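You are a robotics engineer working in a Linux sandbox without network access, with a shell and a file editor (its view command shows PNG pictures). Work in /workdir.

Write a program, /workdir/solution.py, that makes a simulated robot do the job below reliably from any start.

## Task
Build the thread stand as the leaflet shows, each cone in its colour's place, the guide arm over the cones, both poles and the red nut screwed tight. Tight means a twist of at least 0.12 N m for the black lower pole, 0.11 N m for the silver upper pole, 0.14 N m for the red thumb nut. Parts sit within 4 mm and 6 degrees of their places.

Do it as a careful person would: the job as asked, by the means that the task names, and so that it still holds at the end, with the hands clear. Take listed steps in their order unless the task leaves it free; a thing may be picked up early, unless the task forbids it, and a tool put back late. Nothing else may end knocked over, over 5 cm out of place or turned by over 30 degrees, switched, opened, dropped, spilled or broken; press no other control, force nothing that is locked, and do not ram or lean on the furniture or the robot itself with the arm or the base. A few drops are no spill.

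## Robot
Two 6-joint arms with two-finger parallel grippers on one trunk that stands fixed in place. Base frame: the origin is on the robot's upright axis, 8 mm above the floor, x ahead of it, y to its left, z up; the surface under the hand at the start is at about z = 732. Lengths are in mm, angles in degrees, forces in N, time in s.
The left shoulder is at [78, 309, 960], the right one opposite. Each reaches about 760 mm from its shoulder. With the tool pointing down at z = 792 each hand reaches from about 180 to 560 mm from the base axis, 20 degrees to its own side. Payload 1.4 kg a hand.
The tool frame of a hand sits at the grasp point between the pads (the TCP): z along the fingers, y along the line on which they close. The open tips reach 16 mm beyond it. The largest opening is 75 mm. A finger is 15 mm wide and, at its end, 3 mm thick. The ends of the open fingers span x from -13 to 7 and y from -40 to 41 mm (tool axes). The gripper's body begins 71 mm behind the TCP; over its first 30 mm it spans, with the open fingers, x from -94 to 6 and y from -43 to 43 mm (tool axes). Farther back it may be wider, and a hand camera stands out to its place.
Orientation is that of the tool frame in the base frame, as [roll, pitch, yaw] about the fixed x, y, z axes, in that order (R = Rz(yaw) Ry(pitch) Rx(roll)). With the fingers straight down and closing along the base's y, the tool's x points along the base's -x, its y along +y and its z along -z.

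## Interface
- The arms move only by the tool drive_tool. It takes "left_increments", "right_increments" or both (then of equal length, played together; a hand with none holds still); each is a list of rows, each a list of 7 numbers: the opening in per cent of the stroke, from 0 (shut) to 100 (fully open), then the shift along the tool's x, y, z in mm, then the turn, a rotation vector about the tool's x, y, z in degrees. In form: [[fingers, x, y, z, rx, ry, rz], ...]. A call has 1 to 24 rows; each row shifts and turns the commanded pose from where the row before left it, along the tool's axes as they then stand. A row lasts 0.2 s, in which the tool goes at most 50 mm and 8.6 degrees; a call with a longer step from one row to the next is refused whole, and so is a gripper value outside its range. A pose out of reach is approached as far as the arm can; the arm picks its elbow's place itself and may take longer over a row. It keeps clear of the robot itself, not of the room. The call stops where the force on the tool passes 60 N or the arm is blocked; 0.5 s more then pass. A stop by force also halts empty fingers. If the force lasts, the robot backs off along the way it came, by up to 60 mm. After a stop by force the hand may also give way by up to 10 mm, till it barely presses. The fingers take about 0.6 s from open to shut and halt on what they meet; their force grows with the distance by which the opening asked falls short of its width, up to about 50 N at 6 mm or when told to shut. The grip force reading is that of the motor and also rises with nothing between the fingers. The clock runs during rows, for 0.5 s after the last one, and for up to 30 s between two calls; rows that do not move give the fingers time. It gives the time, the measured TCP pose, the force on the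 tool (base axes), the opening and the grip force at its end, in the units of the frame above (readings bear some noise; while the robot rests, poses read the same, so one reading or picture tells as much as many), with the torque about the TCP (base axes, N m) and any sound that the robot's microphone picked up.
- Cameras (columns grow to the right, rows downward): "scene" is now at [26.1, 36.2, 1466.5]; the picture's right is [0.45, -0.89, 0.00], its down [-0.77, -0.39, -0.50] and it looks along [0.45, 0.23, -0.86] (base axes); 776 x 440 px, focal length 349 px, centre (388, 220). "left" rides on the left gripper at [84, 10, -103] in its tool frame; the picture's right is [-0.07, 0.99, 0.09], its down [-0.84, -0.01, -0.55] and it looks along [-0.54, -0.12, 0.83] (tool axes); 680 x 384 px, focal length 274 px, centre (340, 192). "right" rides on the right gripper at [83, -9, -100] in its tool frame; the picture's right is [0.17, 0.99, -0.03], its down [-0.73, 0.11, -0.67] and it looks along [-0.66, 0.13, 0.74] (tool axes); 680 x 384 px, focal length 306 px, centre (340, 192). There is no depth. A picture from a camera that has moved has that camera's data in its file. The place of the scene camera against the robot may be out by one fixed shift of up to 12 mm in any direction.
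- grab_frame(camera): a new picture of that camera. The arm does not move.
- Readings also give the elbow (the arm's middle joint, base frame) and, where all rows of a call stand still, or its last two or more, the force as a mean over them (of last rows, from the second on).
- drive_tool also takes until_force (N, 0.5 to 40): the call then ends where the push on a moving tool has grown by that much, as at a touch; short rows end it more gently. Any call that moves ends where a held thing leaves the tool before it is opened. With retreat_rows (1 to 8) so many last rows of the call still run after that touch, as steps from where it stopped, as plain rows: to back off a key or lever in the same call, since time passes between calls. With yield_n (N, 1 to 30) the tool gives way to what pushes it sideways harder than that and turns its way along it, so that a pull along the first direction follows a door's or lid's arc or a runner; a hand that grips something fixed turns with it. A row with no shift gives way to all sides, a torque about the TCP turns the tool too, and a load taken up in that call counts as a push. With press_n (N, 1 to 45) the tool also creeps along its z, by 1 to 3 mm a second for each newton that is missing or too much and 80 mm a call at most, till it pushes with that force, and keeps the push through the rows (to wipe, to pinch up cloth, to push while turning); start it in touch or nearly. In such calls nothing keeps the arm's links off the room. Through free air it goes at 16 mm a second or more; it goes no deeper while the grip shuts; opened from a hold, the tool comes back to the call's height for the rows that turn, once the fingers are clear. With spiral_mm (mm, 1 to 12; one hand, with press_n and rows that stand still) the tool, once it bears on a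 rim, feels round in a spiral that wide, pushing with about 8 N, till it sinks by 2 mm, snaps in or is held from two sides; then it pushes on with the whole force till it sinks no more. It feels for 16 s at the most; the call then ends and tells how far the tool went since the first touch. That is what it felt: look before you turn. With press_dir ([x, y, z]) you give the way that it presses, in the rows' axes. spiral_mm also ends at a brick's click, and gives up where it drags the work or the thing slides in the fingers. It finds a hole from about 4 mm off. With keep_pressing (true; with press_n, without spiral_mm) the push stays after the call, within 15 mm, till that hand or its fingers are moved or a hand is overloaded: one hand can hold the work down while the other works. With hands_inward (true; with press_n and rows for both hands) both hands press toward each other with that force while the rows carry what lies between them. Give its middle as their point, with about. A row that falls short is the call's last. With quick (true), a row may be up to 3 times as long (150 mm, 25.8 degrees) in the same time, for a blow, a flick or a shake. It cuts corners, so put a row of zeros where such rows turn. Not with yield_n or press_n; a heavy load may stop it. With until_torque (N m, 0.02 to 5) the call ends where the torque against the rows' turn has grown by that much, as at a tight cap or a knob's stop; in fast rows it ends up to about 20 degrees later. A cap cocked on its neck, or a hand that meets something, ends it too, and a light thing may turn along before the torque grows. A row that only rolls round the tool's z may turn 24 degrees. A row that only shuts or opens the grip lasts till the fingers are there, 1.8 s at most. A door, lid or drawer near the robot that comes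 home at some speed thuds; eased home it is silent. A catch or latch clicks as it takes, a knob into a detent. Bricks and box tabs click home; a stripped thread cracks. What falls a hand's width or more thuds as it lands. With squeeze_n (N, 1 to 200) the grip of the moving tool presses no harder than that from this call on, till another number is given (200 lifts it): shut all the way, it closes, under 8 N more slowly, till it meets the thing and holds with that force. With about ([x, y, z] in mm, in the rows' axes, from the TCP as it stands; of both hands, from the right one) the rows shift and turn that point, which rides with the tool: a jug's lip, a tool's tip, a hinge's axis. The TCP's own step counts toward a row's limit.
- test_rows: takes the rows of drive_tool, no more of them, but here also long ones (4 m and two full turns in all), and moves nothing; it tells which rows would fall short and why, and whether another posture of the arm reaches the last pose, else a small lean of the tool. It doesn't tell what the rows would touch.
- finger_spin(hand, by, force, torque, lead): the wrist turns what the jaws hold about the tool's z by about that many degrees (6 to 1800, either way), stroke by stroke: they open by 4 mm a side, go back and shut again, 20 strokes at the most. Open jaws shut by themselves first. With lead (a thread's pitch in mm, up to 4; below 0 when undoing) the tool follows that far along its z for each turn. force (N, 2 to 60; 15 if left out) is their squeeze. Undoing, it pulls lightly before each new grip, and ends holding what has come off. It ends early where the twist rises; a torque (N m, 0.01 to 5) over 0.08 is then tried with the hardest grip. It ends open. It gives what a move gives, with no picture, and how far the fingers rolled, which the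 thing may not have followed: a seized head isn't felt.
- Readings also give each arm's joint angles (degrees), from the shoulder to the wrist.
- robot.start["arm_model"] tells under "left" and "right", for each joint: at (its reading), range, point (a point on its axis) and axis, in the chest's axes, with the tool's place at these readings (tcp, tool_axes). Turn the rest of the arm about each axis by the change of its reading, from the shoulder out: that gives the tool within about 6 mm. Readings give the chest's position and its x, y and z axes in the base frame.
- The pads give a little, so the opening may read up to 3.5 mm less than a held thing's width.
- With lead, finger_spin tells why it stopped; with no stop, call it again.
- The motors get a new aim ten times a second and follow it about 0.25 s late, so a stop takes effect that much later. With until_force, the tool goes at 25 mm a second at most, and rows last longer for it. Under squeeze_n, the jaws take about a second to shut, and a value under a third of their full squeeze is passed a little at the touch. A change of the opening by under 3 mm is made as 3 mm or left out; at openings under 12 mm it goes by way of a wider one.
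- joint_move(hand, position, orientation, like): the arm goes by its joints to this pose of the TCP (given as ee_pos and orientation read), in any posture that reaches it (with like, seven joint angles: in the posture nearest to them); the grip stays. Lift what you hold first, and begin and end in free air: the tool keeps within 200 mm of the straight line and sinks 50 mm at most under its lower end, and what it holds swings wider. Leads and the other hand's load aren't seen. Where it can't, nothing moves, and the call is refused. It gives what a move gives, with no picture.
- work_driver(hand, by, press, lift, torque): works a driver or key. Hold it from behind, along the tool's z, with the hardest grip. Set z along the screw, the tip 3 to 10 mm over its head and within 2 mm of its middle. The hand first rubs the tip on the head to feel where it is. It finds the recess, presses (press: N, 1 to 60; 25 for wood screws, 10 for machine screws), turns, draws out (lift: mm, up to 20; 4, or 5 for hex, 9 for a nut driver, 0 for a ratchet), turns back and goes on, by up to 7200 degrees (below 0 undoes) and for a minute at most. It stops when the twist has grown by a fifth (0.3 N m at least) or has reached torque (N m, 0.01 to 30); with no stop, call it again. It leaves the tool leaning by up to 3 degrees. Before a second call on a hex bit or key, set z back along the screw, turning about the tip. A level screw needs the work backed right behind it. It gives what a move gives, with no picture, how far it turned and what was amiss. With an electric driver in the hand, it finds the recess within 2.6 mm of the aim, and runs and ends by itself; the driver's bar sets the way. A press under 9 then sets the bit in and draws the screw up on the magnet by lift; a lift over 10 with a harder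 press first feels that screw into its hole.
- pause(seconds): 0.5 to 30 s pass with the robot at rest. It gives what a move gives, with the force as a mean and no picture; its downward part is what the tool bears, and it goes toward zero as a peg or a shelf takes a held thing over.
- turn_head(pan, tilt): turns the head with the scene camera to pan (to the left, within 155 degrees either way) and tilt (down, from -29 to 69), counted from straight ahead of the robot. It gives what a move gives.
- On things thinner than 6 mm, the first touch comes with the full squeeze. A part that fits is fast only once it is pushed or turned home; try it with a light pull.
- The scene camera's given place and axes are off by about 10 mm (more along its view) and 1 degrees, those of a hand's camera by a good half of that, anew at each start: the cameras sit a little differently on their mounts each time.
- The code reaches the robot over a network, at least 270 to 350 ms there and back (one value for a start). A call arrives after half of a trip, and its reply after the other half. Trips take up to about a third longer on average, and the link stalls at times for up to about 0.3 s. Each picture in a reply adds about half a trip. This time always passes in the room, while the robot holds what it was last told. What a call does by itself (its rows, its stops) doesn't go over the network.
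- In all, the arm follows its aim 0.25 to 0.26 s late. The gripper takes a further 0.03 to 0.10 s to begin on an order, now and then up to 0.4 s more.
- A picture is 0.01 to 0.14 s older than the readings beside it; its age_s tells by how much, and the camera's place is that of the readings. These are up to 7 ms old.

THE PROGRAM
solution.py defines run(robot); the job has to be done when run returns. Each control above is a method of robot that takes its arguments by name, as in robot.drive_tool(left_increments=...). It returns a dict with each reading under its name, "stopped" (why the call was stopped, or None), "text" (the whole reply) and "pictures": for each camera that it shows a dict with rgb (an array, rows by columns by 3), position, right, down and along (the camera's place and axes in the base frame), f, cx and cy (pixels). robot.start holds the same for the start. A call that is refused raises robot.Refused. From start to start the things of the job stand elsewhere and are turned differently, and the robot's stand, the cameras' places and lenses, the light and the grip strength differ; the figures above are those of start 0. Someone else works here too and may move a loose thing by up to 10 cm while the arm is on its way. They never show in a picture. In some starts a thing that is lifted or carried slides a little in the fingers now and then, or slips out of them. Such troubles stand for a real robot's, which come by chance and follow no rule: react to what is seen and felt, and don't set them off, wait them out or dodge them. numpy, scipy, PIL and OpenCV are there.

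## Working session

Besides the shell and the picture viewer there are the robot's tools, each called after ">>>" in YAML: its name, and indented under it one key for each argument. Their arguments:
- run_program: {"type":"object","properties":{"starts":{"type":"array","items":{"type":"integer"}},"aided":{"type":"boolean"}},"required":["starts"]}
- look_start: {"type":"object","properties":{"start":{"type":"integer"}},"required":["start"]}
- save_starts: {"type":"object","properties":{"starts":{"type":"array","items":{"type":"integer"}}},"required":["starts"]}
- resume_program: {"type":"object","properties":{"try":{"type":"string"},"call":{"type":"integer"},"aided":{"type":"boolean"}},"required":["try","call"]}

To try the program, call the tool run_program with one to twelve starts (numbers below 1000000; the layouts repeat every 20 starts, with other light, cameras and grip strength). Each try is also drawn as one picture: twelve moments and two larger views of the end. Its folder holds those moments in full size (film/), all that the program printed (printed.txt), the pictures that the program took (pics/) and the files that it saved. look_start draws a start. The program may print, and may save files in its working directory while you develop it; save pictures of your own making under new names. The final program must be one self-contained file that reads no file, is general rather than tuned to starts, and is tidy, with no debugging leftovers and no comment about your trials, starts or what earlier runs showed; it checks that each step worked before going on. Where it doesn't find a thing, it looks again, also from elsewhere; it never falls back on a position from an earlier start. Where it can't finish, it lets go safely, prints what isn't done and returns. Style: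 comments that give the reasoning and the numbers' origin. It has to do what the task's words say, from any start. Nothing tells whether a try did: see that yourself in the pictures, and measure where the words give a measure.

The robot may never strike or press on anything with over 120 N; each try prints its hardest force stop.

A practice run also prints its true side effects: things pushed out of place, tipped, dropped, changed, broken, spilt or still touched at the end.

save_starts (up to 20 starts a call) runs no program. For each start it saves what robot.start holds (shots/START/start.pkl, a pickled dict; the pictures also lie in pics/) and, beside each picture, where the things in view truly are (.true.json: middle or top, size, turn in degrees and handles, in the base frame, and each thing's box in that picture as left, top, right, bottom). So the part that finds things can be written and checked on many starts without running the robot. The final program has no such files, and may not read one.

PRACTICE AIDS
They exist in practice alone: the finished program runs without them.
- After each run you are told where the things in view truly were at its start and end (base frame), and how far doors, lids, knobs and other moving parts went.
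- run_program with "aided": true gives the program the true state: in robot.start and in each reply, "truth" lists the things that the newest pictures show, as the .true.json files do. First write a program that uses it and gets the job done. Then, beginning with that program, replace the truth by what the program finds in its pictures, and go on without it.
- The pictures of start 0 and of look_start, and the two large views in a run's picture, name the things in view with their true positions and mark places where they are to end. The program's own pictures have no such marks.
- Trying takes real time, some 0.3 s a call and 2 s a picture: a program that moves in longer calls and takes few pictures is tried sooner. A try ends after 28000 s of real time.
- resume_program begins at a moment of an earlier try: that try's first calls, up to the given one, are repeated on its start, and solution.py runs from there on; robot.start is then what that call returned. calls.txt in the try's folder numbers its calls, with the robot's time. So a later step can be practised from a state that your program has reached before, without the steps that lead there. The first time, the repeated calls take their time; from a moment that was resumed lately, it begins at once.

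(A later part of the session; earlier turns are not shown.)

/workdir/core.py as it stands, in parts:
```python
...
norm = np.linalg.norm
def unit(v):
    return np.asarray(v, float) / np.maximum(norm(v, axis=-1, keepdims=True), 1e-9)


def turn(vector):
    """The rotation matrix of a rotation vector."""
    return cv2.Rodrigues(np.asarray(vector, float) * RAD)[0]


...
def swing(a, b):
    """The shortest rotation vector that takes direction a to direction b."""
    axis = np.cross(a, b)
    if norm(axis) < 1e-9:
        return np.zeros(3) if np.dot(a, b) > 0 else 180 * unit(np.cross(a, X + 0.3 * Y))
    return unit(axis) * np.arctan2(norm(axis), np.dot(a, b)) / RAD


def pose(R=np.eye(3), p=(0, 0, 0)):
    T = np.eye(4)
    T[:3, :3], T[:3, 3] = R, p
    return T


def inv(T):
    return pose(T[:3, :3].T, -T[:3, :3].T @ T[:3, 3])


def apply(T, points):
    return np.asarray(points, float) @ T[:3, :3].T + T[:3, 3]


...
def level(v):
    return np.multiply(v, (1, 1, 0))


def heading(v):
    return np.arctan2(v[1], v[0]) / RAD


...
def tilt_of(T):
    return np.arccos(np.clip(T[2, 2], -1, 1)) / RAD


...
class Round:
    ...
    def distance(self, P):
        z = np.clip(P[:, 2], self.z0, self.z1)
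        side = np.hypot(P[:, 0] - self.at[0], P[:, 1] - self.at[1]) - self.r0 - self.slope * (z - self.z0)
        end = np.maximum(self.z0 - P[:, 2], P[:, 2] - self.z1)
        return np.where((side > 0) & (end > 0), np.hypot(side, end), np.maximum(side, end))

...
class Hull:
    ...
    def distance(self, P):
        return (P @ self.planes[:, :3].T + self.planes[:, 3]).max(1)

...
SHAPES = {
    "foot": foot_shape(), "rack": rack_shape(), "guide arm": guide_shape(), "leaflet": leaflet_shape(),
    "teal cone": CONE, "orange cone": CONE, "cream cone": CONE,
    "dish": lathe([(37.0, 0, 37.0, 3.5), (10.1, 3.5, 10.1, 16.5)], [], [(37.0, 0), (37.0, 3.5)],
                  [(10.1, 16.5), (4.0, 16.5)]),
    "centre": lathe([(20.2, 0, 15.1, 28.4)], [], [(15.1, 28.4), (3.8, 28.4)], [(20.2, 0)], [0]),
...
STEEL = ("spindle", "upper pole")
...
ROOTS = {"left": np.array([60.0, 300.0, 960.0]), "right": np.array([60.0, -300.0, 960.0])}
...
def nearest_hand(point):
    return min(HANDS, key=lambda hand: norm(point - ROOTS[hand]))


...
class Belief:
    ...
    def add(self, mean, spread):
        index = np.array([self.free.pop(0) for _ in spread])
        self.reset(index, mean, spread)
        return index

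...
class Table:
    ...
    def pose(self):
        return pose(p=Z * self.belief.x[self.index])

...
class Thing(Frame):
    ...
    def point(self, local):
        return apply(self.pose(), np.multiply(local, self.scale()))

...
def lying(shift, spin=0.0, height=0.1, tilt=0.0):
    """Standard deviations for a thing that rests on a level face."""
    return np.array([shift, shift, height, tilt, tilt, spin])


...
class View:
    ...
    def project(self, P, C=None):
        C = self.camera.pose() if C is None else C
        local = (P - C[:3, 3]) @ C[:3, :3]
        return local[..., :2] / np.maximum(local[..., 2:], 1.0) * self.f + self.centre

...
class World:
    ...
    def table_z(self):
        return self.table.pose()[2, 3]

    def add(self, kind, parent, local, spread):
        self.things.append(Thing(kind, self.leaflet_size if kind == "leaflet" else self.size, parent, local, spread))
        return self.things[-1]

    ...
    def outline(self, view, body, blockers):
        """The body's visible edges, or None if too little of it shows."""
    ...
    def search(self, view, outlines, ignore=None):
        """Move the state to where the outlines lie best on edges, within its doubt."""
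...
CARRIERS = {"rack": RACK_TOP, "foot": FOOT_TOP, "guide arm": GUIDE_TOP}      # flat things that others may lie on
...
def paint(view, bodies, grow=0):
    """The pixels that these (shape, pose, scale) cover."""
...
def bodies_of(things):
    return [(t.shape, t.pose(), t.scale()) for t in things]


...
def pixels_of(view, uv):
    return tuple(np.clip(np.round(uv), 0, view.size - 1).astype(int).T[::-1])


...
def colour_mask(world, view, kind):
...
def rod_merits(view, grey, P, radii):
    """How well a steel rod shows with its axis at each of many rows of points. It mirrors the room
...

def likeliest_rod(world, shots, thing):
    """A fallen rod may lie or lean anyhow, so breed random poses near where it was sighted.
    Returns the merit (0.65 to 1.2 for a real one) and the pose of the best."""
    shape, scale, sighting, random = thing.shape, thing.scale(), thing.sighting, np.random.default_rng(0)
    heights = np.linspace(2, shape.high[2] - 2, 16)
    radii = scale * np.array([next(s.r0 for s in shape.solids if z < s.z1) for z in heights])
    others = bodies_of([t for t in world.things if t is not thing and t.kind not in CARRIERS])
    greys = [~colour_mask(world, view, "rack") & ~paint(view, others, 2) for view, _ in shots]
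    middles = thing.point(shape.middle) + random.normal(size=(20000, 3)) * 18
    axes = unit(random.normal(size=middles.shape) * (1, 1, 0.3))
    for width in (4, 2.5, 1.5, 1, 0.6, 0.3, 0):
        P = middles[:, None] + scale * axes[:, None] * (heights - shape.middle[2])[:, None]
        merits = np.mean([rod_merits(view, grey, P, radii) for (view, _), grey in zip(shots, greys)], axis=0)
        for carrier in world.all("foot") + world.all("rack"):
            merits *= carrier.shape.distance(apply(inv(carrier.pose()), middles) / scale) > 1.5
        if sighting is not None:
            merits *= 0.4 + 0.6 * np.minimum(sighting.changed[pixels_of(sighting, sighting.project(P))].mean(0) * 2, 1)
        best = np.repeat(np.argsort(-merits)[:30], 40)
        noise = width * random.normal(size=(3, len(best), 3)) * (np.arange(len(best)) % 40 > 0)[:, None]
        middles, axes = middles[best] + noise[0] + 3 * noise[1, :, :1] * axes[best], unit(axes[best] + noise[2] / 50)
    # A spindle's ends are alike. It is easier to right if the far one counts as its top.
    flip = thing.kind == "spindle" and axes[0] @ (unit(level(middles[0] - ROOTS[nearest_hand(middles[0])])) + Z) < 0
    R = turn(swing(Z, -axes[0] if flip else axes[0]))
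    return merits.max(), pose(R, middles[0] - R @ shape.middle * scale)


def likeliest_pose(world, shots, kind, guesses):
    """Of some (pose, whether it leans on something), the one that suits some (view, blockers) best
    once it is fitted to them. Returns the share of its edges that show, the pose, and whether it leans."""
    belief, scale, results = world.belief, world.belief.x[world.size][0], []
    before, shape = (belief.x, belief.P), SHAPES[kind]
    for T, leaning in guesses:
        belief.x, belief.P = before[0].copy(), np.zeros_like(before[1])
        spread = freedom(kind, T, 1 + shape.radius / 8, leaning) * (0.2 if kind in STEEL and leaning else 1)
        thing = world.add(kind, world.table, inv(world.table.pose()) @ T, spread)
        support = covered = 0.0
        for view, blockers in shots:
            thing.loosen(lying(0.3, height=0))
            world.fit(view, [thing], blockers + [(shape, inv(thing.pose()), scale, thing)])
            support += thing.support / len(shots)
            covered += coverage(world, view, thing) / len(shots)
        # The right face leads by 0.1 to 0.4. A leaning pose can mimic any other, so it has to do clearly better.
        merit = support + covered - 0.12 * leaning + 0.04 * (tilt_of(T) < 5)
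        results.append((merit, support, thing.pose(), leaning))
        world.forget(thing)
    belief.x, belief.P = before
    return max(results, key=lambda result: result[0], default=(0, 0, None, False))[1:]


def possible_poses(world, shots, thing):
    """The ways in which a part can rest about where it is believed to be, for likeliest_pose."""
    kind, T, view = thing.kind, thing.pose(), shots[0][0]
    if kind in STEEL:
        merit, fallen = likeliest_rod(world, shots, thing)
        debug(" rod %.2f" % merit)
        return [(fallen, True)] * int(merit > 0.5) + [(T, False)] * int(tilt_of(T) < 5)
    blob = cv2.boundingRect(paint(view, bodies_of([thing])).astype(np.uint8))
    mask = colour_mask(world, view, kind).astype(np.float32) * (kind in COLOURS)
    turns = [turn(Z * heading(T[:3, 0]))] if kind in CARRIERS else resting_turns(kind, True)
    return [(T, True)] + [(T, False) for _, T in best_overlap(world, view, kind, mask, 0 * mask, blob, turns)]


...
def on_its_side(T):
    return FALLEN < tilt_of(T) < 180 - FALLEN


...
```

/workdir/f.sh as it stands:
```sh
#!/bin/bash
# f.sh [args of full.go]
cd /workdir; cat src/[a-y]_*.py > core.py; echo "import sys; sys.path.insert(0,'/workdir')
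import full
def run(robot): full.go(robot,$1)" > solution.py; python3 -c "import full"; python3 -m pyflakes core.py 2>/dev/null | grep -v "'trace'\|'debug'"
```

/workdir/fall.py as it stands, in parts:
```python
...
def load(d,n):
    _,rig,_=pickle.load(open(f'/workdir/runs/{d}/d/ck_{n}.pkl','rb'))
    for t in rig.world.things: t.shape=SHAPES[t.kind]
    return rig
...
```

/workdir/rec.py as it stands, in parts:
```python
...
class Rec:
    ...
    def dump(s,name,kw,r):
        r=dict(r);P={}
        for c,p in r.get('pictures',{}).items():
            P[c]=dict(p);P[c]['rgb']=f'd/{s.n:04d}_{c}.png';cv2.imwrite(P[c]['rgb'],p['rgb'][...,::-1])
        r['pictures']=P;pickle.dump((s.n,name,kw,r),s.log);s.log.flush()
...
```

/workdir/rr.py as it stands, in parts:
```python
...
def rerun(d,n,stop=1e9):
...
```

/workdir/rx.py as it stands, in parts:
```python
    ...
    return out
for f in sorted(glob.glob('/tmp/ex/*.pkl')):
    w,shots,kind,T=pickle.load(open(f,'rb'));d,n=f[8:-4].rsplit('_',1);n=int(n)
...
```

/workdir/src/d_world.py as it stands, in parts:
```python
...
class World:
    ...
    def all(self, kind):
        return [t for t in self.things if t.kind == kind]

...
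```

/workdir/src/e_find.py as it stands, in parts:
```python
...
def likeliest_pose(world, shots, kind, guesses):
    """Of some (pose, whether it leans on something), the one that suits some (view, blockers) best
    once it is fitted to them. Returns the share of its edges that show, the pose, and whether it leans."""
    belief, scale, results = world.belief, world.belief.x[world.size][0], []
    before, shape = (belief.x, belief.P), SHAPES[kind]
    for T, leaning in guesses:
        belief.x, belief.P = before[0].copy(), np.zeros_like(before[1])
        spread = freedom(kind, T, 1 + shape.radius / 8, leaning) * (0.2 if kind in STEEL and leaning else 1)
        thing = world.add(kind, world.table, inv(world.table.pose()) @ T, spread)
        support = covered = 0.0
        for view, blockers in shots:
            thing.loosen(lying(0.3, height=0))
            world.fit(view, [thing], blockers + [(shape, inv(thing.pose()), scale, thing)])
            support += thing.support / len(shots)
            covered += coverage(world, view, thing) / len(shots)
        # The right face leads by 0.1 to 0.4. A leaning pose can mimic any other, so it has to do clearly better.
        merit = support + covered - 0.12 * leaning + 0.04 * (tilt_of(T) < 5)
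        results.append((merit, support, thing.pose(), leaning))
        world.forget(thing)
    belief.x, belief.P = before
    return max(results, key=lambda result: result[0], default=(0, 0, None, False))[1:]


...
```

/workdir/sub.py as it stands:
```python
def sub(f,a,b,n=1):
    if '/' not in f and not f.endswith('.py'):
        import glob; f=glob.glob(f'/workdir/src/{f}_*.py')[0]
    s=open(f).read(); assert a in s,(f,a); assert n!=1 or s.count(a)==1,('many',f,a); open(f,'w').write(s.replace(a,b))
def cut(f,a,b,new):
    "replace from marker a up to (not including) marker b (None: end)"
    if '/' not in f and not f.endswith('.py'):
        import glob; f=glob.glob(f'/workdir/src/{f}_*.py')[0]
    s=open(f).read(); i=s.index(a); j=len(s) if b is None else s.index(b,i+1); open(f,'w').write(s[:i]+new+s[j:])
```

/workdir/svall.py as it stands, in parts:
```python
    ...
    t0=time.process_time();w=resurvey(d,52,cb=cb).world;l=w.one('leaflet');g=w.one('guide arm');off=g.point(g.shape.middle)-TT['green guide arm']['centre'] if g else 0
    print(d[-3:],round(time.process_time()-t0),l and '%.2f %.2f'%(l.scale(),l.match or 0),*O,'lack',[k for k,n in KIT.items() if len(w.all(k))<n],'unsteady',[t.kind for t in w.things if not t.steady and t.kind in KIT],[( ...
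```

```bash
cd /workdir && sed -n '/def miss/,/def blockers/p' src/d_world.py | head -50; sed -n '/^def lying/,/^$/p' src/c_kin.py; sed -n '/^class Shape/,/^[A-Zd#]/p' src/*.py | head -50; grep -n '"spindle":\|"upper pole":' -A2 src/b_shapes.py; sed -n '/^def within_reach/,/^$/p' src/e_find.py; cat rr.py; cat p.py | head -40
```

```text
    def miss(self, thing):
        """Forget a thing that has left its place."""
        self.missed[thing.kind] = thing.shape, thing.pose(), thing.scale()
        self.forget(thing)

    def dismiss(self, thing):
        """Forget a find that a closer look didn't bear out, and don't be fooled by it again."""
        self.phantoms.append((thing.kind, thing.point(thing.shape.middle)))
        if thing in self.things:
            self.forget(thing)

    def all(self, kind):
        return [t for t in self.things if t.kind == kind]

    def one(self, kind):
        return next(iter(self.all(kind)), None)

    def held(self, hand):
        return next((t for t in self.things if t.parent is self.arms[hand]), None)

    def arm_bodies(self, hand, q=None, gap=None):
        arm = self.arms[hand]
        frames = arm.frames(q)
        return (hand_bodies(frames[6], arm.gap if gap is None else gap)
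                + [(WRIST, frames[3], 1.0), (FOREARM, frames[2], 1.0), (UPPER_ARM, frames[1], 1.0)])

    def robot_bodies(self, hands=HANDS):
        return [body for hand in hands for body in self.arm_bodies(hand)] + [(TRUNK, np.eye(4), 1.0)]

    def view(self, name, picture):
        read = camera_pose(picture)
        if name == "scene":
            self.head.read = read
        else:
            self.arms[name].moved_to(read @ inv(self.cameras[name].local))
        return View(picture, self.cameras[name])

    def blockers(self, hands=HANDS):
def lying(shift, spin=0.0, height=0.1, tilt=0.0):
    """Standard deviations for a thing that rests on a level face."""
    return np.array([shift, shift, height, tilt, tilt, spin])
class Shape:
    """Solids, and the edges by which a camera knows them: the sides of round solids,
    circles (r, z, x, y) and straight lines. Faint edges help a fit but prove nothing."""

    def __init__(self, solids, sides=(), circles=(), lines=(), faint=(), step=5.0):
        self.solids, self.lines = solids, [(np.array(line, float), True) for line in lines]
        self.sides = [(s, True) for s in sides] + [(s, False) for s in faint if isinstance(s, Round)]
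        self.circles = [(c, True) for c in circles] + [(c, False) for c in faint if not isinstance(c, Round)]
        self.clouds = [s.cloud(step) for s in solids]
        self.cloud = np.vstack(self.clouds)
        self.low, self.high = self.cloud.min(0), self.cloud.max(0)
        self.middle = (self.low + self.high) / 2
        self.radius = norm(self.cloud - self.middle, axis=1).max()

    def distance(self, P):
        return np.min([s.distance(P) for s in self.solids], axis=0)

    def hides(self, P, eye, grow):
        hidden = np.zeros(len(P), bool)
        near = norm(np.cross(unit(P - eye), self.middle - eye), axis=1) < self.radius + grow + 1
        if near.any():
            hidden[near] = np.any([s.hides(P[near], eye, grow) for s in self.solids], axis=0)
        return hidden

    def edges(self, eye, pixel):
        """Points on the edges as seen from eye, their tangents, and which must show.
        pixel is the size of one in mm; circles of only a few are left out."""
        lines, found, step = list(self.lines), [], max(3.5 * pixel, self.radius / 22)
        for s, sure in self.sides:
            e = eye - s.at
            graze = (s.r0 + s.slope * (e[2] - s.z0)) / max(np.hypot(e[0], e[1]), 1e-6)
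            if abs(graze) < 0.95:
                for a in np.arctan2(e[1], e[0]) + np.array([-1, 1]) * np.arccos(graze):
                    out = np.array([np.cos(a), np.sin(a), 0])
                    lines.append((s.at + [out * s.r0 + Z * s.z0, out * s.r1 + Z * s.z1], sure))
        for (a, b), sure in lines:
            n = int(norm(b - a) / step) + 1
            found.append((a + np.outer((np.arange(n) + 0.5) / n, b - a), np.tile(unit(b - a), (n, 1)), [sure] * n))
        for (r, z, *at), sure in self.circles:
            P = ring(r, z, int(max(np.clip(3 * r / pixel, 10, 20), 2 * np.pi * r / step)) * (r > min(2 * pixel, 6)))
            found.append((P + [*(at or (0, 0)), 0], np.cross(Z, P) / r, np.full(len(P), sure)))
        return [np.concatenate(column) for column in zip(*found)]


def rim(outline, heights, trim=4.0):
78:THREADS = {"lower pole": (11.6, 4.0), "upper pole": (9.4, 3.4), "nut": (9.6, 7.9)}
79-LEAFLET_UP = np.array([0, np.sin(30 * RAD), np.cos(30 * RAD)])   # it leans back by 30 degrees
80-
--
134:    "spindle": lathe([(3.7, 0, 3.7, SPINDLE_LENGTH)], [0], [], [(3.7, 0.6), (3.7, SPINDLE_LENGTH - 0.6)]),
135-    "lower pole": lathe([(8.25, 0, 8.25, LOWER_SHOULDER), (3.65, LOWER_SHOULDER, 3.65, LOWER_TOP)], [0, 1],
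136-                        [(8.25, 0), (8.25, LOWER_SHOULDER)], [(3.65, LOWER_TOP - 0.6)]),
137:    "upper pole": lathe([(7.5, 0, 7.5, UPPER_SHOULDER), (3.65, UPPER_SHOULDER, 3.65, UPPER_TOP)], [0, 1],
138-                        [], [(7.5, 0), (7.5, UPPER_SHOULDER), (3.65, UPPER_TOP - 0.6)]),
139-}
def within_reach(world, P):
    """Whether a point may be over the table, and is within an arm's length (760) of a shoulder."""
    return (np.hypot(P[0] - 60, abs(P[1]) - 300) < 780
            and depth_in(cv2.convexHull(np.vstack(world.table_patches)), P) > -10)

"""replay a logged run from a checkpoint with the present code; hooks may watch"""
import sys;sys.path[:0]=['/workdir']
import os,full,core,mock
from dv import *
def rerun(d,n,stop=1e9):
    os.makedirs('/tmp/rr/d',exist_ok=True);os.chdir('/tmp/rr')
    M=mock.Mock(d);M.i=[i for i,l in enumerate(M.L) if l[0]==n][-1];M.L=[l for l in M.L if l[0]<=stop]
    import re;full.DROPS.clear();full.S['armed']=None;step=0
    for l in open(f'/workdir/runs/{d}/d/out.txt'):
        m=re.match(r'\d+ == done (\d+)',l);step=int(m[1])+1 if m else step
        if ' DROP ' in l: full.DROPS.add(step)
    try: full.go(M,f'/workdir/runs/{d}/d/ck_{n}.pkl')
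    except mock.Done as e: print('done',e)
    os.chdir('/workdir');return full.S['rig']
from rr import *
import re
_lp=core.likeliest_pose;cur=[0]
def lp(w,shots,kind,T):
    n=full.S['rig'].robot.n
    if kind in STEEL:
        for v,_ in shots: v.maps=None;v.tones=None
        b=w.backdrop;w.backdrop=None;pickle.dump((w,shots,kind,T),open(f'/tmp/ex/{cur[0]}_{n}.pkl','wb'));w.backdrop=b
    return _lp(w,shots,kind,T)
core.likeliest_pose=lp
full.overlay=lambda w,v:np.zeros((4,4,3),np.uint8)
for d in sys.argv[1:]:
    cur[0]=d;txt=open(f'runs/{d}/d/out.txt').read();n=int(re.search(r'(\d+) == done 6 ',txt)[1])
    rerun(d,n,600)
```

```bash
cd /workdir && rm -rf /tmp/ex; mkdir -p /tmp/ex && cat > p.py <<'E'
from rr import *
import re
_pp=core.possible_poses;cur=[0]
def pp(w,shots,thing):
    n=full.S['rig'].robot.n;r=_pp(w,shots,thing)
    if thing.kind in STEEL:
        keep=[(v.maps,v.tones) for v,_ in shots]
        for v,_ in shots: v.maps=None;v.tones=None
        b=w.backdrop;w.backdrop=None;pickle.dump((w,shots,thing),open(f'/tmp/ex/{cur[0]}_{n}.pkl','wb'));w.backdrop=b
        for (v,_),k in zip(shots,keep): v.maps,v.tones=k
    return r
core.possible_poses=pp
full.overlay=lambda w,v:np.zeros((4,4,3),np.uint8)
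for a in sys.argv[1:]:
    s,stop=a.split(':');d='032_start'+s
    cur[0]=s;txt=open(f'runs/{d}/d/out.txt').read();n=int(re.search(r'(\d+) == done 5 ',txt)[1])
    rerun(d,n,int(stop))
E
(OMP_NUM_THREADS=1 timeout 560 python3 p.py 441:357 442:429 443:458 444:488 > /tmp/a.log 2>&1 & OMP_NUM_THREADS=1 timeout 560 python3 p.py 448:565 450:444 451:399 452:440 > /tmp/b.log 2>&1; wait); ls /tmp/ex; tail -3 /tmp/a.log /tmp/b.log
```

```text
441_286.pkl
441_356.pkl
442_305.pkl
442_378.pkl
442_428.pkl
443_376.pkl
443_457.pkl
444_314.pkl
444_487.pkl
448_501.pkl
448_564.pkl
450_443.pkl
451_283.pkl
451_346.pkl
451_356.pkl
451_360.pkl
451_398.pkl
452_303.pkl
452_338.pkl
452_406.pkl
452_439.pkltail: option used in invalid context -- 3
```

```bash
cd /workdir && cat sub.py | head -20; python3 - <<'E'
from sub import *
cut('e','def likeliest_rod(','def likeliest_pose(','''def bed_heights(world, thing, places, radius):
    """How high a ball comes to lie at each of some places, if it sinks straight down from 6 cm over the table."""
    P, middle = places + Z * (world.table_z() + 60), thing.point(thing.shape.middle)
    near = [t for t in world.things
            if t is not thing and norm(level(t.point(t.shape.middle) - middle)) < t.shape.radius + 130]
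    for _ in range(10):
        free = np.min([P[:, 2] - world.table_z()]
                      + [t.shape.distance(apply(inv(t.pose()), P) / t.scale()) for t in near], axis=0)
        P[:, 2] -= np.maximum(free - radius, 0)
    return P[:, 2]


def likeliest_rod(world, shots, thing):
    """Breed random places and headings for a fallen rod near where it was sighted. Its height and slope follow,
    since it bears on something on either side of its middle. Returns the merit (0.6 to 1.2 for a real rod)
    and the pose of the best."""
    shape, scale, sighting, random = thing.shape, thing.scale(), thing.sighting, np.random.default_rng(0)
    marks, centre = np.linspace(2, shape.high[2] - 2, 16), level(thing.point(shape.middle))
    radii = scale * np.array([next(s.r0 for s in shape.solids if z < s.z1) for z in marks])
    along = scale * (marks - shape.middle[2])
    grid = centre + np.array(list(itertools.product(range(-130, 131, 2), range(-130, 131, 2), [0])))
    bed = bed_heights(world, thing, grid, radii[0]).reshape(131, 131)
    others = bodies_of([t for t in world.things if t is not thing and t.kind not in CARRIERS])
    greys = [~colour_mask(world, view, "rack") & ~paint(view, others, 2) for view, _ in shots]

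    def laid(middles, ways):
        P = middles[:, None] + ways[:, None] * along[:, None]
        heights = bed[tuple(np.clip((P - centre + 131) // 2, 0, 130).astype(int).T[:2])].T - radii[0] + radii
        slopes = (heights[:, None, 8:] - heights[:, :8, None]) / (along[8:] - along[:8, None])
        spans = (heights[:, :8, None] - slopes * along[:8, None]).reshape(len(P), -1)
        slope = slopes.reshape(len(P), -1)[np.arange(len(P)), spans.argmax(1)]
        return middles + np.outer(spans.max(1), Z), unit(ways + np.outer(slope, Z))

    places, ways = random.normal(size=(2, 20000, 3)) * (22, 22, 0)
    places, ways = centre + places, unit(ways)
    for width in (3, 2, 1.2, 0.6, 0.3, 0):
        middles, axes = laid(places, ways)
        P = middles[:, None] + axes[:, None] * along[:, None]
        merits = np.mean([rod_merits(view, grey, P, radii) for (view, _), grey in zip(shots, greys)], axis=0)
        if sighting is not None:
            merits *= 0.4 + 0.6 * np.minimum(sighting.changed[pixels_of(sighting, sighting.project(P))].mean(0) * 2, 1)
        best = np.repeat(np.argsort(-merits)[:30], 40)
        noise = width * random.normal(size=(3, len(best), 3)) * np.outer(np.arange(len(best)) % 40 > 0, (1, 1, 0))
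        places, ways = places[best] + noise[0] + 3 * noise[1, :, :1] * ways[best], unit(ways[best] + noise[2] / 50)
    # A spindle's ends are alike. It is easier to right if the far one counts as its top.
    middle, axis = middles[best[0]], axes[best[0]]
    flip = thing.kind == "spindle" and axis @ (unit(level(middle - ROOTS[nearest_hand(middle)])) + Z) < 0
    R = turn(swing(Z, -axis if flip else axis))
    return merits.max(), pose(R, middle - R @ shape.middle * scale)


''')
sub('e','''        return [(fallen, True)] * int(merit > 0.5) + [(T, False)] * int(tilt_of(T) < 5)''','''        return ([(fallen, abs(tilt_of(fallen) - 90) > 1)] * int(merit > 0.5)
                + [(T, False)] * int(tilt_of(T) < 5 and kind != "spindle"))''')
E
./f.sh; cat > p2.py <<'E'
import sys;sys.path[:0]=['/workdir']
import core,glob
from dv import *
core.debug=lambda *a:None
tiles=[]
for f in sorted(glob.glob('/tmp/ex/*.pkl')):
    if sys.argv[1:] and not any(a in f for a in sys.argv[1:]): continue
    w,shots,t=pickle.load(open(f,'rb'))
    for x in w.things: x.shape=SHAPES[x.kind]
    t0=time.time();m,T=core.likeliest_rod(w,shots,t);dt=time.time()-t0
    s,T2,lean=core.likeliest_pose(w,shots,t.kind,[(T,abs(tilt_of(T)-90)>1)])
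    mid=lambda T:(apply(T,t.shape.middle*t.scale())-Z*w.table_z()).round(1)
    print(f[8:-4],'%.2f %.2f'%(m,s),mid(T),round(tilt_of(T)),mid(T2)-mid(T),round(tilt_of(T2)),round(heading(T2[:3,2])),lean,'%.1fs'%dt)
    v=shots[0][0];im=np.ascontiguousarray(v.smooth.astype(np.uint8)[...,::-1]);im=cv2.resize(im,None,fx=1.5,fy=1.5)
    e=v.project(apply(T2,[[0,0,0],[0,0,t.shape.high[2]*t.scale()]]))*1.5
    for p in e: cv2.circle(im,tuple(p.round().astype(int).tolist()),3,(0,0,255),1)
    c=e.mean(0);tile=cv2.getRectSubPix(im,(200,200),(float(c[0]),float(c[1])));cv2.putText(tile,f[8:-4],(2,12),0,0.4,(0,255,255));tiles.append(tile)
while len(tiles)%7: tiles.append(0*tiles[0])
cv2.imwrite('m.png',np.vstack([np.hstack(tiles[i:i+7]) for i in range(0,len(tiles),7)]))
E
python3 p2.py
```

```text
def sub(f,a,b,n=1):
    if '/' not in f and not f.endswith('.py'):
        import glob; f=glob.glob(f'/workdir/src/{f}_*.py')[0]
    s=open(f).read(); assert a in s,(f,a); assert n!=1 or s.count(a)==1,('many',f,a); open(f,'w').write(s.replace(a,b))
def cut(f,a,b,new):
    "replace from marker a up to (not including) marker b (None: end)"
    if '/' not in f and not f.endswith('.py'):
        import glob; f=glob.glob(f'/workdir/src/{f}_*.py')[0]
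    s=open(f).read(); i=s.index(a); j=len(s) if b is None else s.index(b,i+1); open(f,'w').write(s[:i]+new+s[j:])
441_286 1.11 0.58 [536.6 102.9  21.4] 90 [-1.1  1.9  0. ] 90 -94 False 0.6s
441_356 0.62 0.62 [478.9   0.6   4.7] 89 [-0.4  1.2 -2.3] 90 -40 True 0.5s
442_305 0.94 0.70 [487.8  80.1  21.8] 90 [-0.8  1.2  0.1] 90 -90 False 0.5s
442_378 0.93 0.72 [ 537.2 -120.1   24.2] 90 [-3.7 -5.2  0. ] 90 -45 False 0.5s
442_428 0.71 0.60 [314.2   3.9   3.7] 90 [-6.7 -8.4  0. ] 90 -50 False 0.5s
443_376 1.14 0.00 [652.5 111.5  22. ] 90 [0. 0. 0.] 90 -94 False 0.4s
443_457 0.67 0.00 [536.1 100.8   3.7] 90 [0. 0. 0.] 90 -58 False 0.5s
444_314 0.80 0.00 [ 624.3 -186.5    3.6] 90 [0. 0. 0.] 90 63 False 0.4s
444_487 0.67 0.00 [ 351.2 -148.     3.6] 90 [0. 0. 0.] 90 8 False 0.5s
448_501 0.75 0.74 [ 794.3 -135.3    3.7] 90 [ 2.7  1.7 -0.1] 90 58 False 0.4s
448_564 1.04 0.54 [ 448.4 -105.9   24.3] 90 [ 1.7 -1.   0. ] 90 -26 False 0.5s
450_443 0.68 0.85 [483.3  44.4   3.6] 90 [-2.7  2.4  0. ] 90 -40 False 0.5s
451_283 0.78 0.85 [464.3 -82.    3.6] 90 [ 1.1 -4.7  0.1] 90 43 False 0.5s
451_346 0.68 0.77 [ 475.3 -141.3    5.3] 88 [2.1 0.2 1.6] 87 105 True 0.5s
451_356 0.73 0.72 [ 475.4 -137.7    3.6] 90 [-6.5 -7.6  0.1] 90 103 False 0.5s
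451_360 0.66 0.59 [ 467.9 -167.1   12.1] 93 [0.1 0.3 0.6] 92 102 True 0.3s
451_398 0.56 0.47 [372.3  31.4   3.6] 90 [-3.4  2.7  0. ] 90 -39 False 0.4s
452_303 0.97 0.51 [495.7  23.5  23.1] 90 [0. 0. 0.] 90 -100 False 0.5s
452_338 0.65 0.75 [308.4 -37.    3.8] 90 [ 2.8 -5.6  0. ] 90 46 False 0.5s
452_406 0.95 0.65 [486.3  72.2  23.1] 90 [-3.8 -0.3  0. ] 90 -56 False 0.5s
452_439 0.74 0.44 [413.7   5.3   3.8] 90 [ 0.8 -4.8  0. ] 90 -40 False 0.5s
```

View /workdir/m.png

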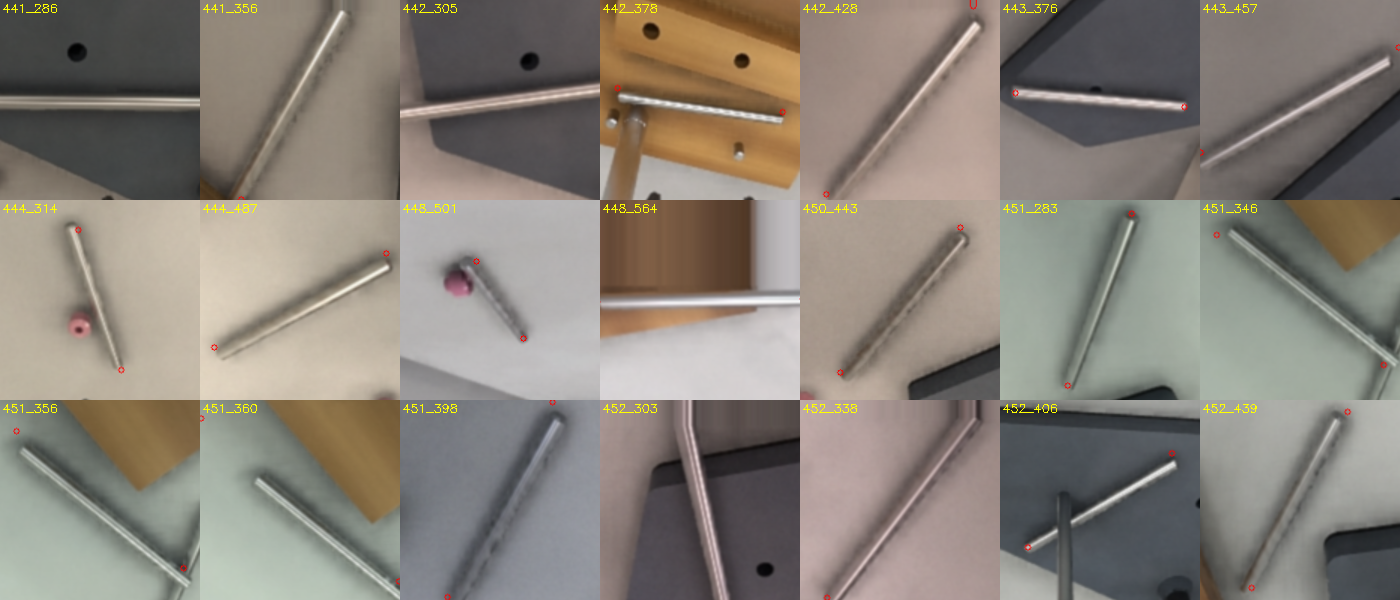

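```bash
cd /workdir && python3 - <<'E'
from sub import *
sub('e','''(0.2 if kind in STEEL and leaning else 1)''','''(0.2 if kind in STEEL and on_its_side(T) else 1)''')
E
./f.sh; python3 p2.py; sed -n '/    def fit(/,/    def fit_fingers/p' src/d_world.py
```

```text
441_286 1.11 0.58 [536.6 102.9  21.4] 90 [-1.2  0.1  0. ] 90 -94 False 0.5s
441_356 0.62 0.62 [478.9   0.6   4.7] 89 [-0.4  1.2 -2.3] 90 -40 True 0.5s
442_305 0.94 0.70 [487.8  80.1  21.8] 90 [-0.8  1.2  0. ] 90 -90 False 0.5s
442_378 0.93 0.56 [ 537.2 -120.1   24.2] 90 [-1.1  0.1  0. ] 90 -45 False 0.4s
442_428 0.71 0.70 [314.2   3.9   3.7] 90 [-1.1 -2.4  0. ] 90 -50 False 0.5s
443_376 1.14 0.00 [652.5 111.5  22. ] 90 [0. 0. 0.] 90 -94 False 0.4s
443_457 0.67 0.00 [536.1 100.8   3.7] 90 [0. 0. 0.] 90 -58 False 0.5s
444_314 0.80 0.00 [ 624.3 -186.5    3.6] 90 [0. 0. 0.] 90 63 False 0.5s
444_487 0.67 0.00 [ 351.2 -148.     3.6] 90 [0. 0. 0.] 90 8 False 0.5s
448_501 0.75 0.71 [ 794.3 -135.3    3.7] 90 [2.4 1.7 0. ] 90 58 False 0.4s
448_564 1.04 0.56 [ 448.4 -105.9   24.3] 90 [ 1.  -0.7  0. ] 90 -26 False 0.4s
450_443 0.68 0.87 [483.3  44.4   3.6] 90 [-2.4  2.1  0. ] 90 -40 False 0.5s
451_283 0.78 0.85 [464.3 -82.    3.6] 90 [ 1.1 -4.7  0. ] 90 43 False 0.5s
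451_346 0.68 0.77 [ 475.3 -141.3    5.3] 88 [2.1 0.2 1.6] 87 105 True 0.5s
451_356 0.73 0.73 [ 475.4 -137.7    3.6] 90 [3.4 0.7 0. ] 90 103 False 0.5s
451_360 0.66 0.59 [ 467.9 -167.1   12.1] 93 [0.1 0.3 0.6] 92 102 True 0.3s
451_398 0.56 0.48 [372.3  31.4   3.6] 90 [-0.9  0.7  0. ] 90 -39 False 0.5s
452_303 0.97 0.47 [495.7  23.5  23.1] 90 [0. 0. 0.] 90 -100 False 0.5s
452_338 0.65 0.75 [308.4 -37.    3.8] 90 [0.  0.5 0. ] 90 46 False 0.5s
452_406 0.95 0.61 [486.3  72.2  23.1] 90 [-1.2  0.2  0. ] 90 -59 False 0.5s
452_439 0.74 0.43 [413.7   5.3   3.8] 90 [-1.1 -3.3  0. ] 90 -40 False 0.5s
    def fit(self, view, bodies, blockers, accept=None, ignore=None):
        """Fit bodies to a picture together, and keep what is learnt from those that match."""
        belief, prior = self.belief, self.belief.x.copy()
        outlines = [o for o in (self.outline(view, body, blockers) for body in bodies) if o]
        if not outlines:
            return []
        self.search(view, outlines, ignore)
        while outlines:
            P, hits = self.refine(view, outlines, prior)
            for outline, hit in zip(outlines, hits):
                outline.body.match, outline.body.support = hit[outline.sure].mean(), hit.mean()
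            good = [o for o in outlines if o.body.match >= self.FOUND and (accept is None or accept(o.body))]
            if len(good) == len(outlines):
                belief.P = P
                return [o.body for o in good]
            if sum(min(len(o.points), 60) for o in good) < 0.35 * sum(min(len(o.points), 60) for o in outlines):
                break
            outlines = good
        belief.x = prior
        return []

    def fit_fingers(self, view, hand):
```

View /workdir/m.png

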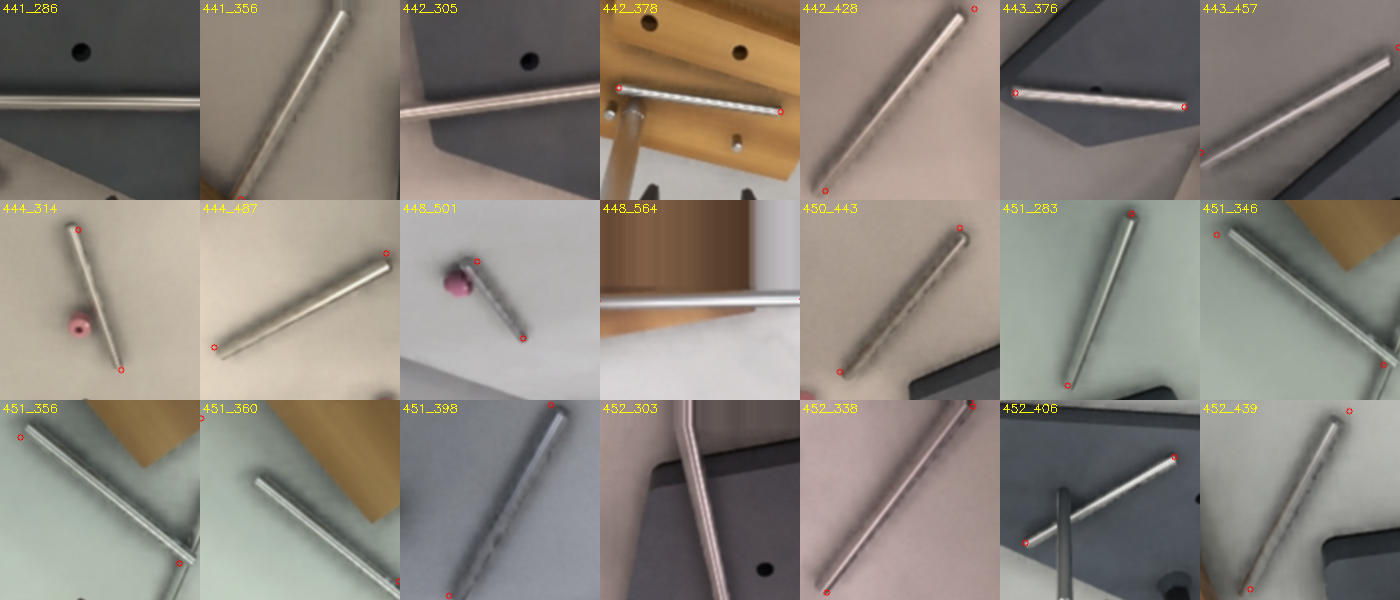

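```bash
cd /workdir && sed -n '/    def outline(/,/    def search/p' src/d_world.py; grep -n "FOUND" src/*.py | head; sed -n '/^def refit/,/^def find_missing/p' src/e_find.py; cat > p3.py <<'E'
import sys;sys.path[:0]=['/workdir']
import core,glob
from dv import *
w,shots,t=pickle.load(open('/tmp/ex/444_487.pkl','rb'))
m,T=core.likeliest_rod(w,shots,t)
th=w.add('spindle',w.table,inv(w.table.pose())@T,lying(1))
for v,b in shots:
    print(len(b),[ (lambda o: o and len(o.points))(w.outline(v,th,bb)) for bb in ([],b,b+[(th.shape,inv(th.pose()),th.scale(),th)])])
print(T)
E
python3 p3.py
```

```text
    def outline(self, view, body, blockers):
        """The body's visible edges, or None if too little of it shows."""
        C, T, scale = view.camera.pose(), body.pose(), body.scale()
        eye = apply(inv(T), C[:3, 3]) / scale
        points, tangents, sure = body.shape.edges(eye, norm(eye - body.shape.middle) / view.f)
        P = apply(T, points * scale)
        # Closer than 65 mm, the model's own errors would be more than a pixel.
        seen = view.inside(view.project(P, C)) & ((P - C[:3, 3]) @ C[:3, 2] > 65)
        if seen.any():
            seen[seen] = self.visible(P[seen], C[:3, 3], blockers, body)
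            body.shown = seen.sum() / max(1, (~body.shape.hides(points, eye, -0.15)).sum())
        return Outline(body, view, points[seen], tangents[seen], sure[seen]) if (seen & sure).sum() >= 8 else None

    def predict(self, view, outlines):
        C, V = view.camera.pose(), view.camera.twists()
        return [outline.predict(C, V) for outline in outlines]

    def search(self, view, outlines, ignore=None):
src/d_world.py:93:    FOUND = 0.55        # a fit in the right place finds 0.7 to 1 of its edges, one in clutter about 0.3
src/d_world.py:278:            good = [o for o in outlines if o.body.match >= self.FOUND and (accept is None or accept(o.body))]
def refit(world, view, thing):
    """Try whether the picture agrees clearly better if the thing has moved a little.
    In a hand it may have slid farther; to believe that takes a still better fit."""
    before, match, support = world.belief.P, thing.match, thing.support
    held = isinstance(thing.parent, Arm)

    def better(t):
        # Between the fingers it is too dark to go by colour.
        likely = plausible if t.parent is world.table else has_colour
        return t.support > support + gain and (held or t.match > 0.7 and likely(world, view, t))

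    for width, gain in ((1, 0.15), (2.7, 0.3))[:1 + (held and support < 0.65)]:
        world.belief.P = before.copy()
        thing.loosen(width * thing.leeway())
        if world.fit(view, [thing], world.blockers(), better):
            thing.absorb()
            return True
    world.belief.P, thing.match, thing.support = before, match, support
    return False


def relocate(world, view, carrier):
    """Look all over a picture for the foot or the rack; what stands on it goes along."""
    family = [t for t in world.things if t.root() is carrier]
    world.things = [t for t in world.things if t not in family]
    twin = find_one(world, view, carrier.kind)
    if twin:
        carrier.put(world.table, twin.relative(), lying(2, 1))
        world.forget(twin)
    world.things = family + world.things


def follow_stand(world, view):
    """A push or a twist can slide the foot, which by then is partly hidden. Try whether it and the parts
    that sit fast on it agree better with a picture if they have moved as a whole."""
    belief, foot, fits = world.belief, world.one("foot"), []
    parts = [t for t in world.things if t.parent is foot and t.kind not in ("guide arm", "eyelet")]
    homes = [shifted(t.home, Z * (t.local - t.home)[2, 3] * (t.kind in THREADS)) for t in parts]
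    before, places = (belief.x, belief.P), [t.local for t in parts]
    for thing, home in zip(parts, homes):
        thing.local = home
    blockers = world.blockers()
    shown = [t for t in [foot, *parts] if world.outline(view, t, blockers)]
    for width in (0.05, 1, 2.5) if foot in shown else ():
        belief.x, belief.P = before[0].copy(), np.zeros_like(before[1])
        foot.loosen(width * lying(3, 4, 0))
        world.fit(view, shown, blockers)
        fits.append((np.mean([t.support for t in shown + [foot] * 2]), foot.relative()))
    belief.x, belief.P = before
    support, T = max(fits, key=lambda fit: fit[0], default=(0, None))
    # A stand at rest gains up to 0.03 by the freedom, one that has slid by 2 mm more than 0.1.
    if support > 0.8 and support > fits[0][0] + 0.06:
        debug("stand moved", apart(foot.relative(), T), "%.2f>%.2f" % (fits[0][0], support))
        foot.put(world.table, T, lying(1, 0.7))
        for thing in parts:
            thing.loosen(0.3 * thing.leeway())
    else:
        for thing, place in zip(parts, places):
            thing.local = place


def fit_swing(world, view, guide):
    """Find how far the guide arm has swung on its pole: roughly by its green, then by its edges."""
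    def swung(angle):
        guide.local = turned(guide.home, Z * angle, apply(guide.home, guide.axis))
        return coverage(world, view, guide)

    world.belief.reset(guide.index, 0, np.zeros(6))
    swung(max(range(-180, 180, 3), key=swung))
    guide.loosen(0.6 * guide.leeway())
    return bool(world.fit(view, [guide], world.blockers()))


def in_plain_view(view, thing):
    """Whether most of a thing shows, and from above. At a grazing angle, things merge with those behind."""
    return thing.shown > 0.5 and unit(view.camera.pose()[:3, 3] - thing.point(thing.shape.middle))[2] > 0.33


def keep_up(world, view):
    """Track the known things in a picture. One that doesn't match is looked for close by. A loose
    one is forgotten if its colour has gone too: someone has moved it, or it never was there."""
    if view.camera.parent is world.head and any(t.built for t in world.things):
        follow_stand(world, view)
    found = world.track(view)
    for thing in list(world.things):
        if thing.match is None or thing.shown < 0.3:
            continue
        if isinstance(thing.parent, Arm):
            if (found or thing.parent is view.camera.parent) and thing.support < 0.85 and refit(world, view, thing):
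                found.append(thing)
        elif found and thing not in found and (thing.parent is not world.table or in_plain_view(view, thing)):
            if refit(world, view, thing):
                found.append(thing)
            elif thing.kind in ("foot", "rack"):
                relocate(world, view, thing)
            elif thing.parent is world.table and not has_colour(world, view, thing):
                world.miss(thing)
    return found
36 [102, None, None]
36 [106, None, None]
36 [104, None, None]
[[   0.02   -0.13    0.99  300.49]
 [  -0.13    0.98    0.14 -154.95]
 [  -0.99   -0.14    0.    750.33]
 [   0.      0.      0.      1.  ]]
```

```bash
cd /workdir && sed -n '/    def blockers(/,/    def outline/p' src/d_world.py; cat >> p3.py <<'E'
v,b=shots[0]
for x in b:
    if not w.outline(v,th,[x]): print(getattr(x[3],'kind',x[3]),inv(x[1])[:3,3],x[3] is t,x[3] in w.things)
print([(s.pose()[:3,3],s.built,s.examined) for s in w.all('spindle')])
E
python3 p3.py | tail -4
```

```text
    def blockers(self, hands=HANDS):
        """All that can hide an edge: (shape, inverse pose, scale, thing or None)."""
        return ([(t.shape, inv(t.pose()), t.scale(), t) for t in self.things]
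                + [(shape, inv(T), 1.0, None) for shape, T, _ in self.robot_bodies(hands)])

    def visible(self, P, eye, blockers, owner=None):
        """Which points the eye sees. Other bodies are grown, since their edges confuse too."""
        seen = np.ones(len(P), bool)
        middle = P.mean(0)
        width, way = norm(P - middle, axis=1).max(), unit(middle - eye)
        for shape, into, scale, thing in blockers:
            local_eye = apply(into, eye) / scale
            to_middle = shape.middle - local_eye
            if shape is HOUSING and norm(to_middle) < 75:
                continue        # the eye's own
            if norm(to_middle) ** 2 - (to_middle @ into[:3, :3] @ way) ** 2 < (shape.radius + 2 * width + 5) ** 2:
                grow = -0.15 if thing is not None and (thing is owner or thing.kind in CARRIERS) else 1.0
                seen &= ~shape.hides(apply(into, P) / scale, local_eye, grow)
        return seen

    def outline(self, view, body, blockers):
 [  -0.99   -0.14    0.    750.33]
 [   0.      0.      0.      1.  ]]
None [ 334.65 -148.12  850.31] False False
[(array([499.75,  18.  , 750.7 ]), True, False), (array([ 600.38, -234.41,  750.61]), False, True), (array([ 299.22, -153.81,  749.87]), False, False), (array([ 300.49, -154.95,  750.33]), False, False)]
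```

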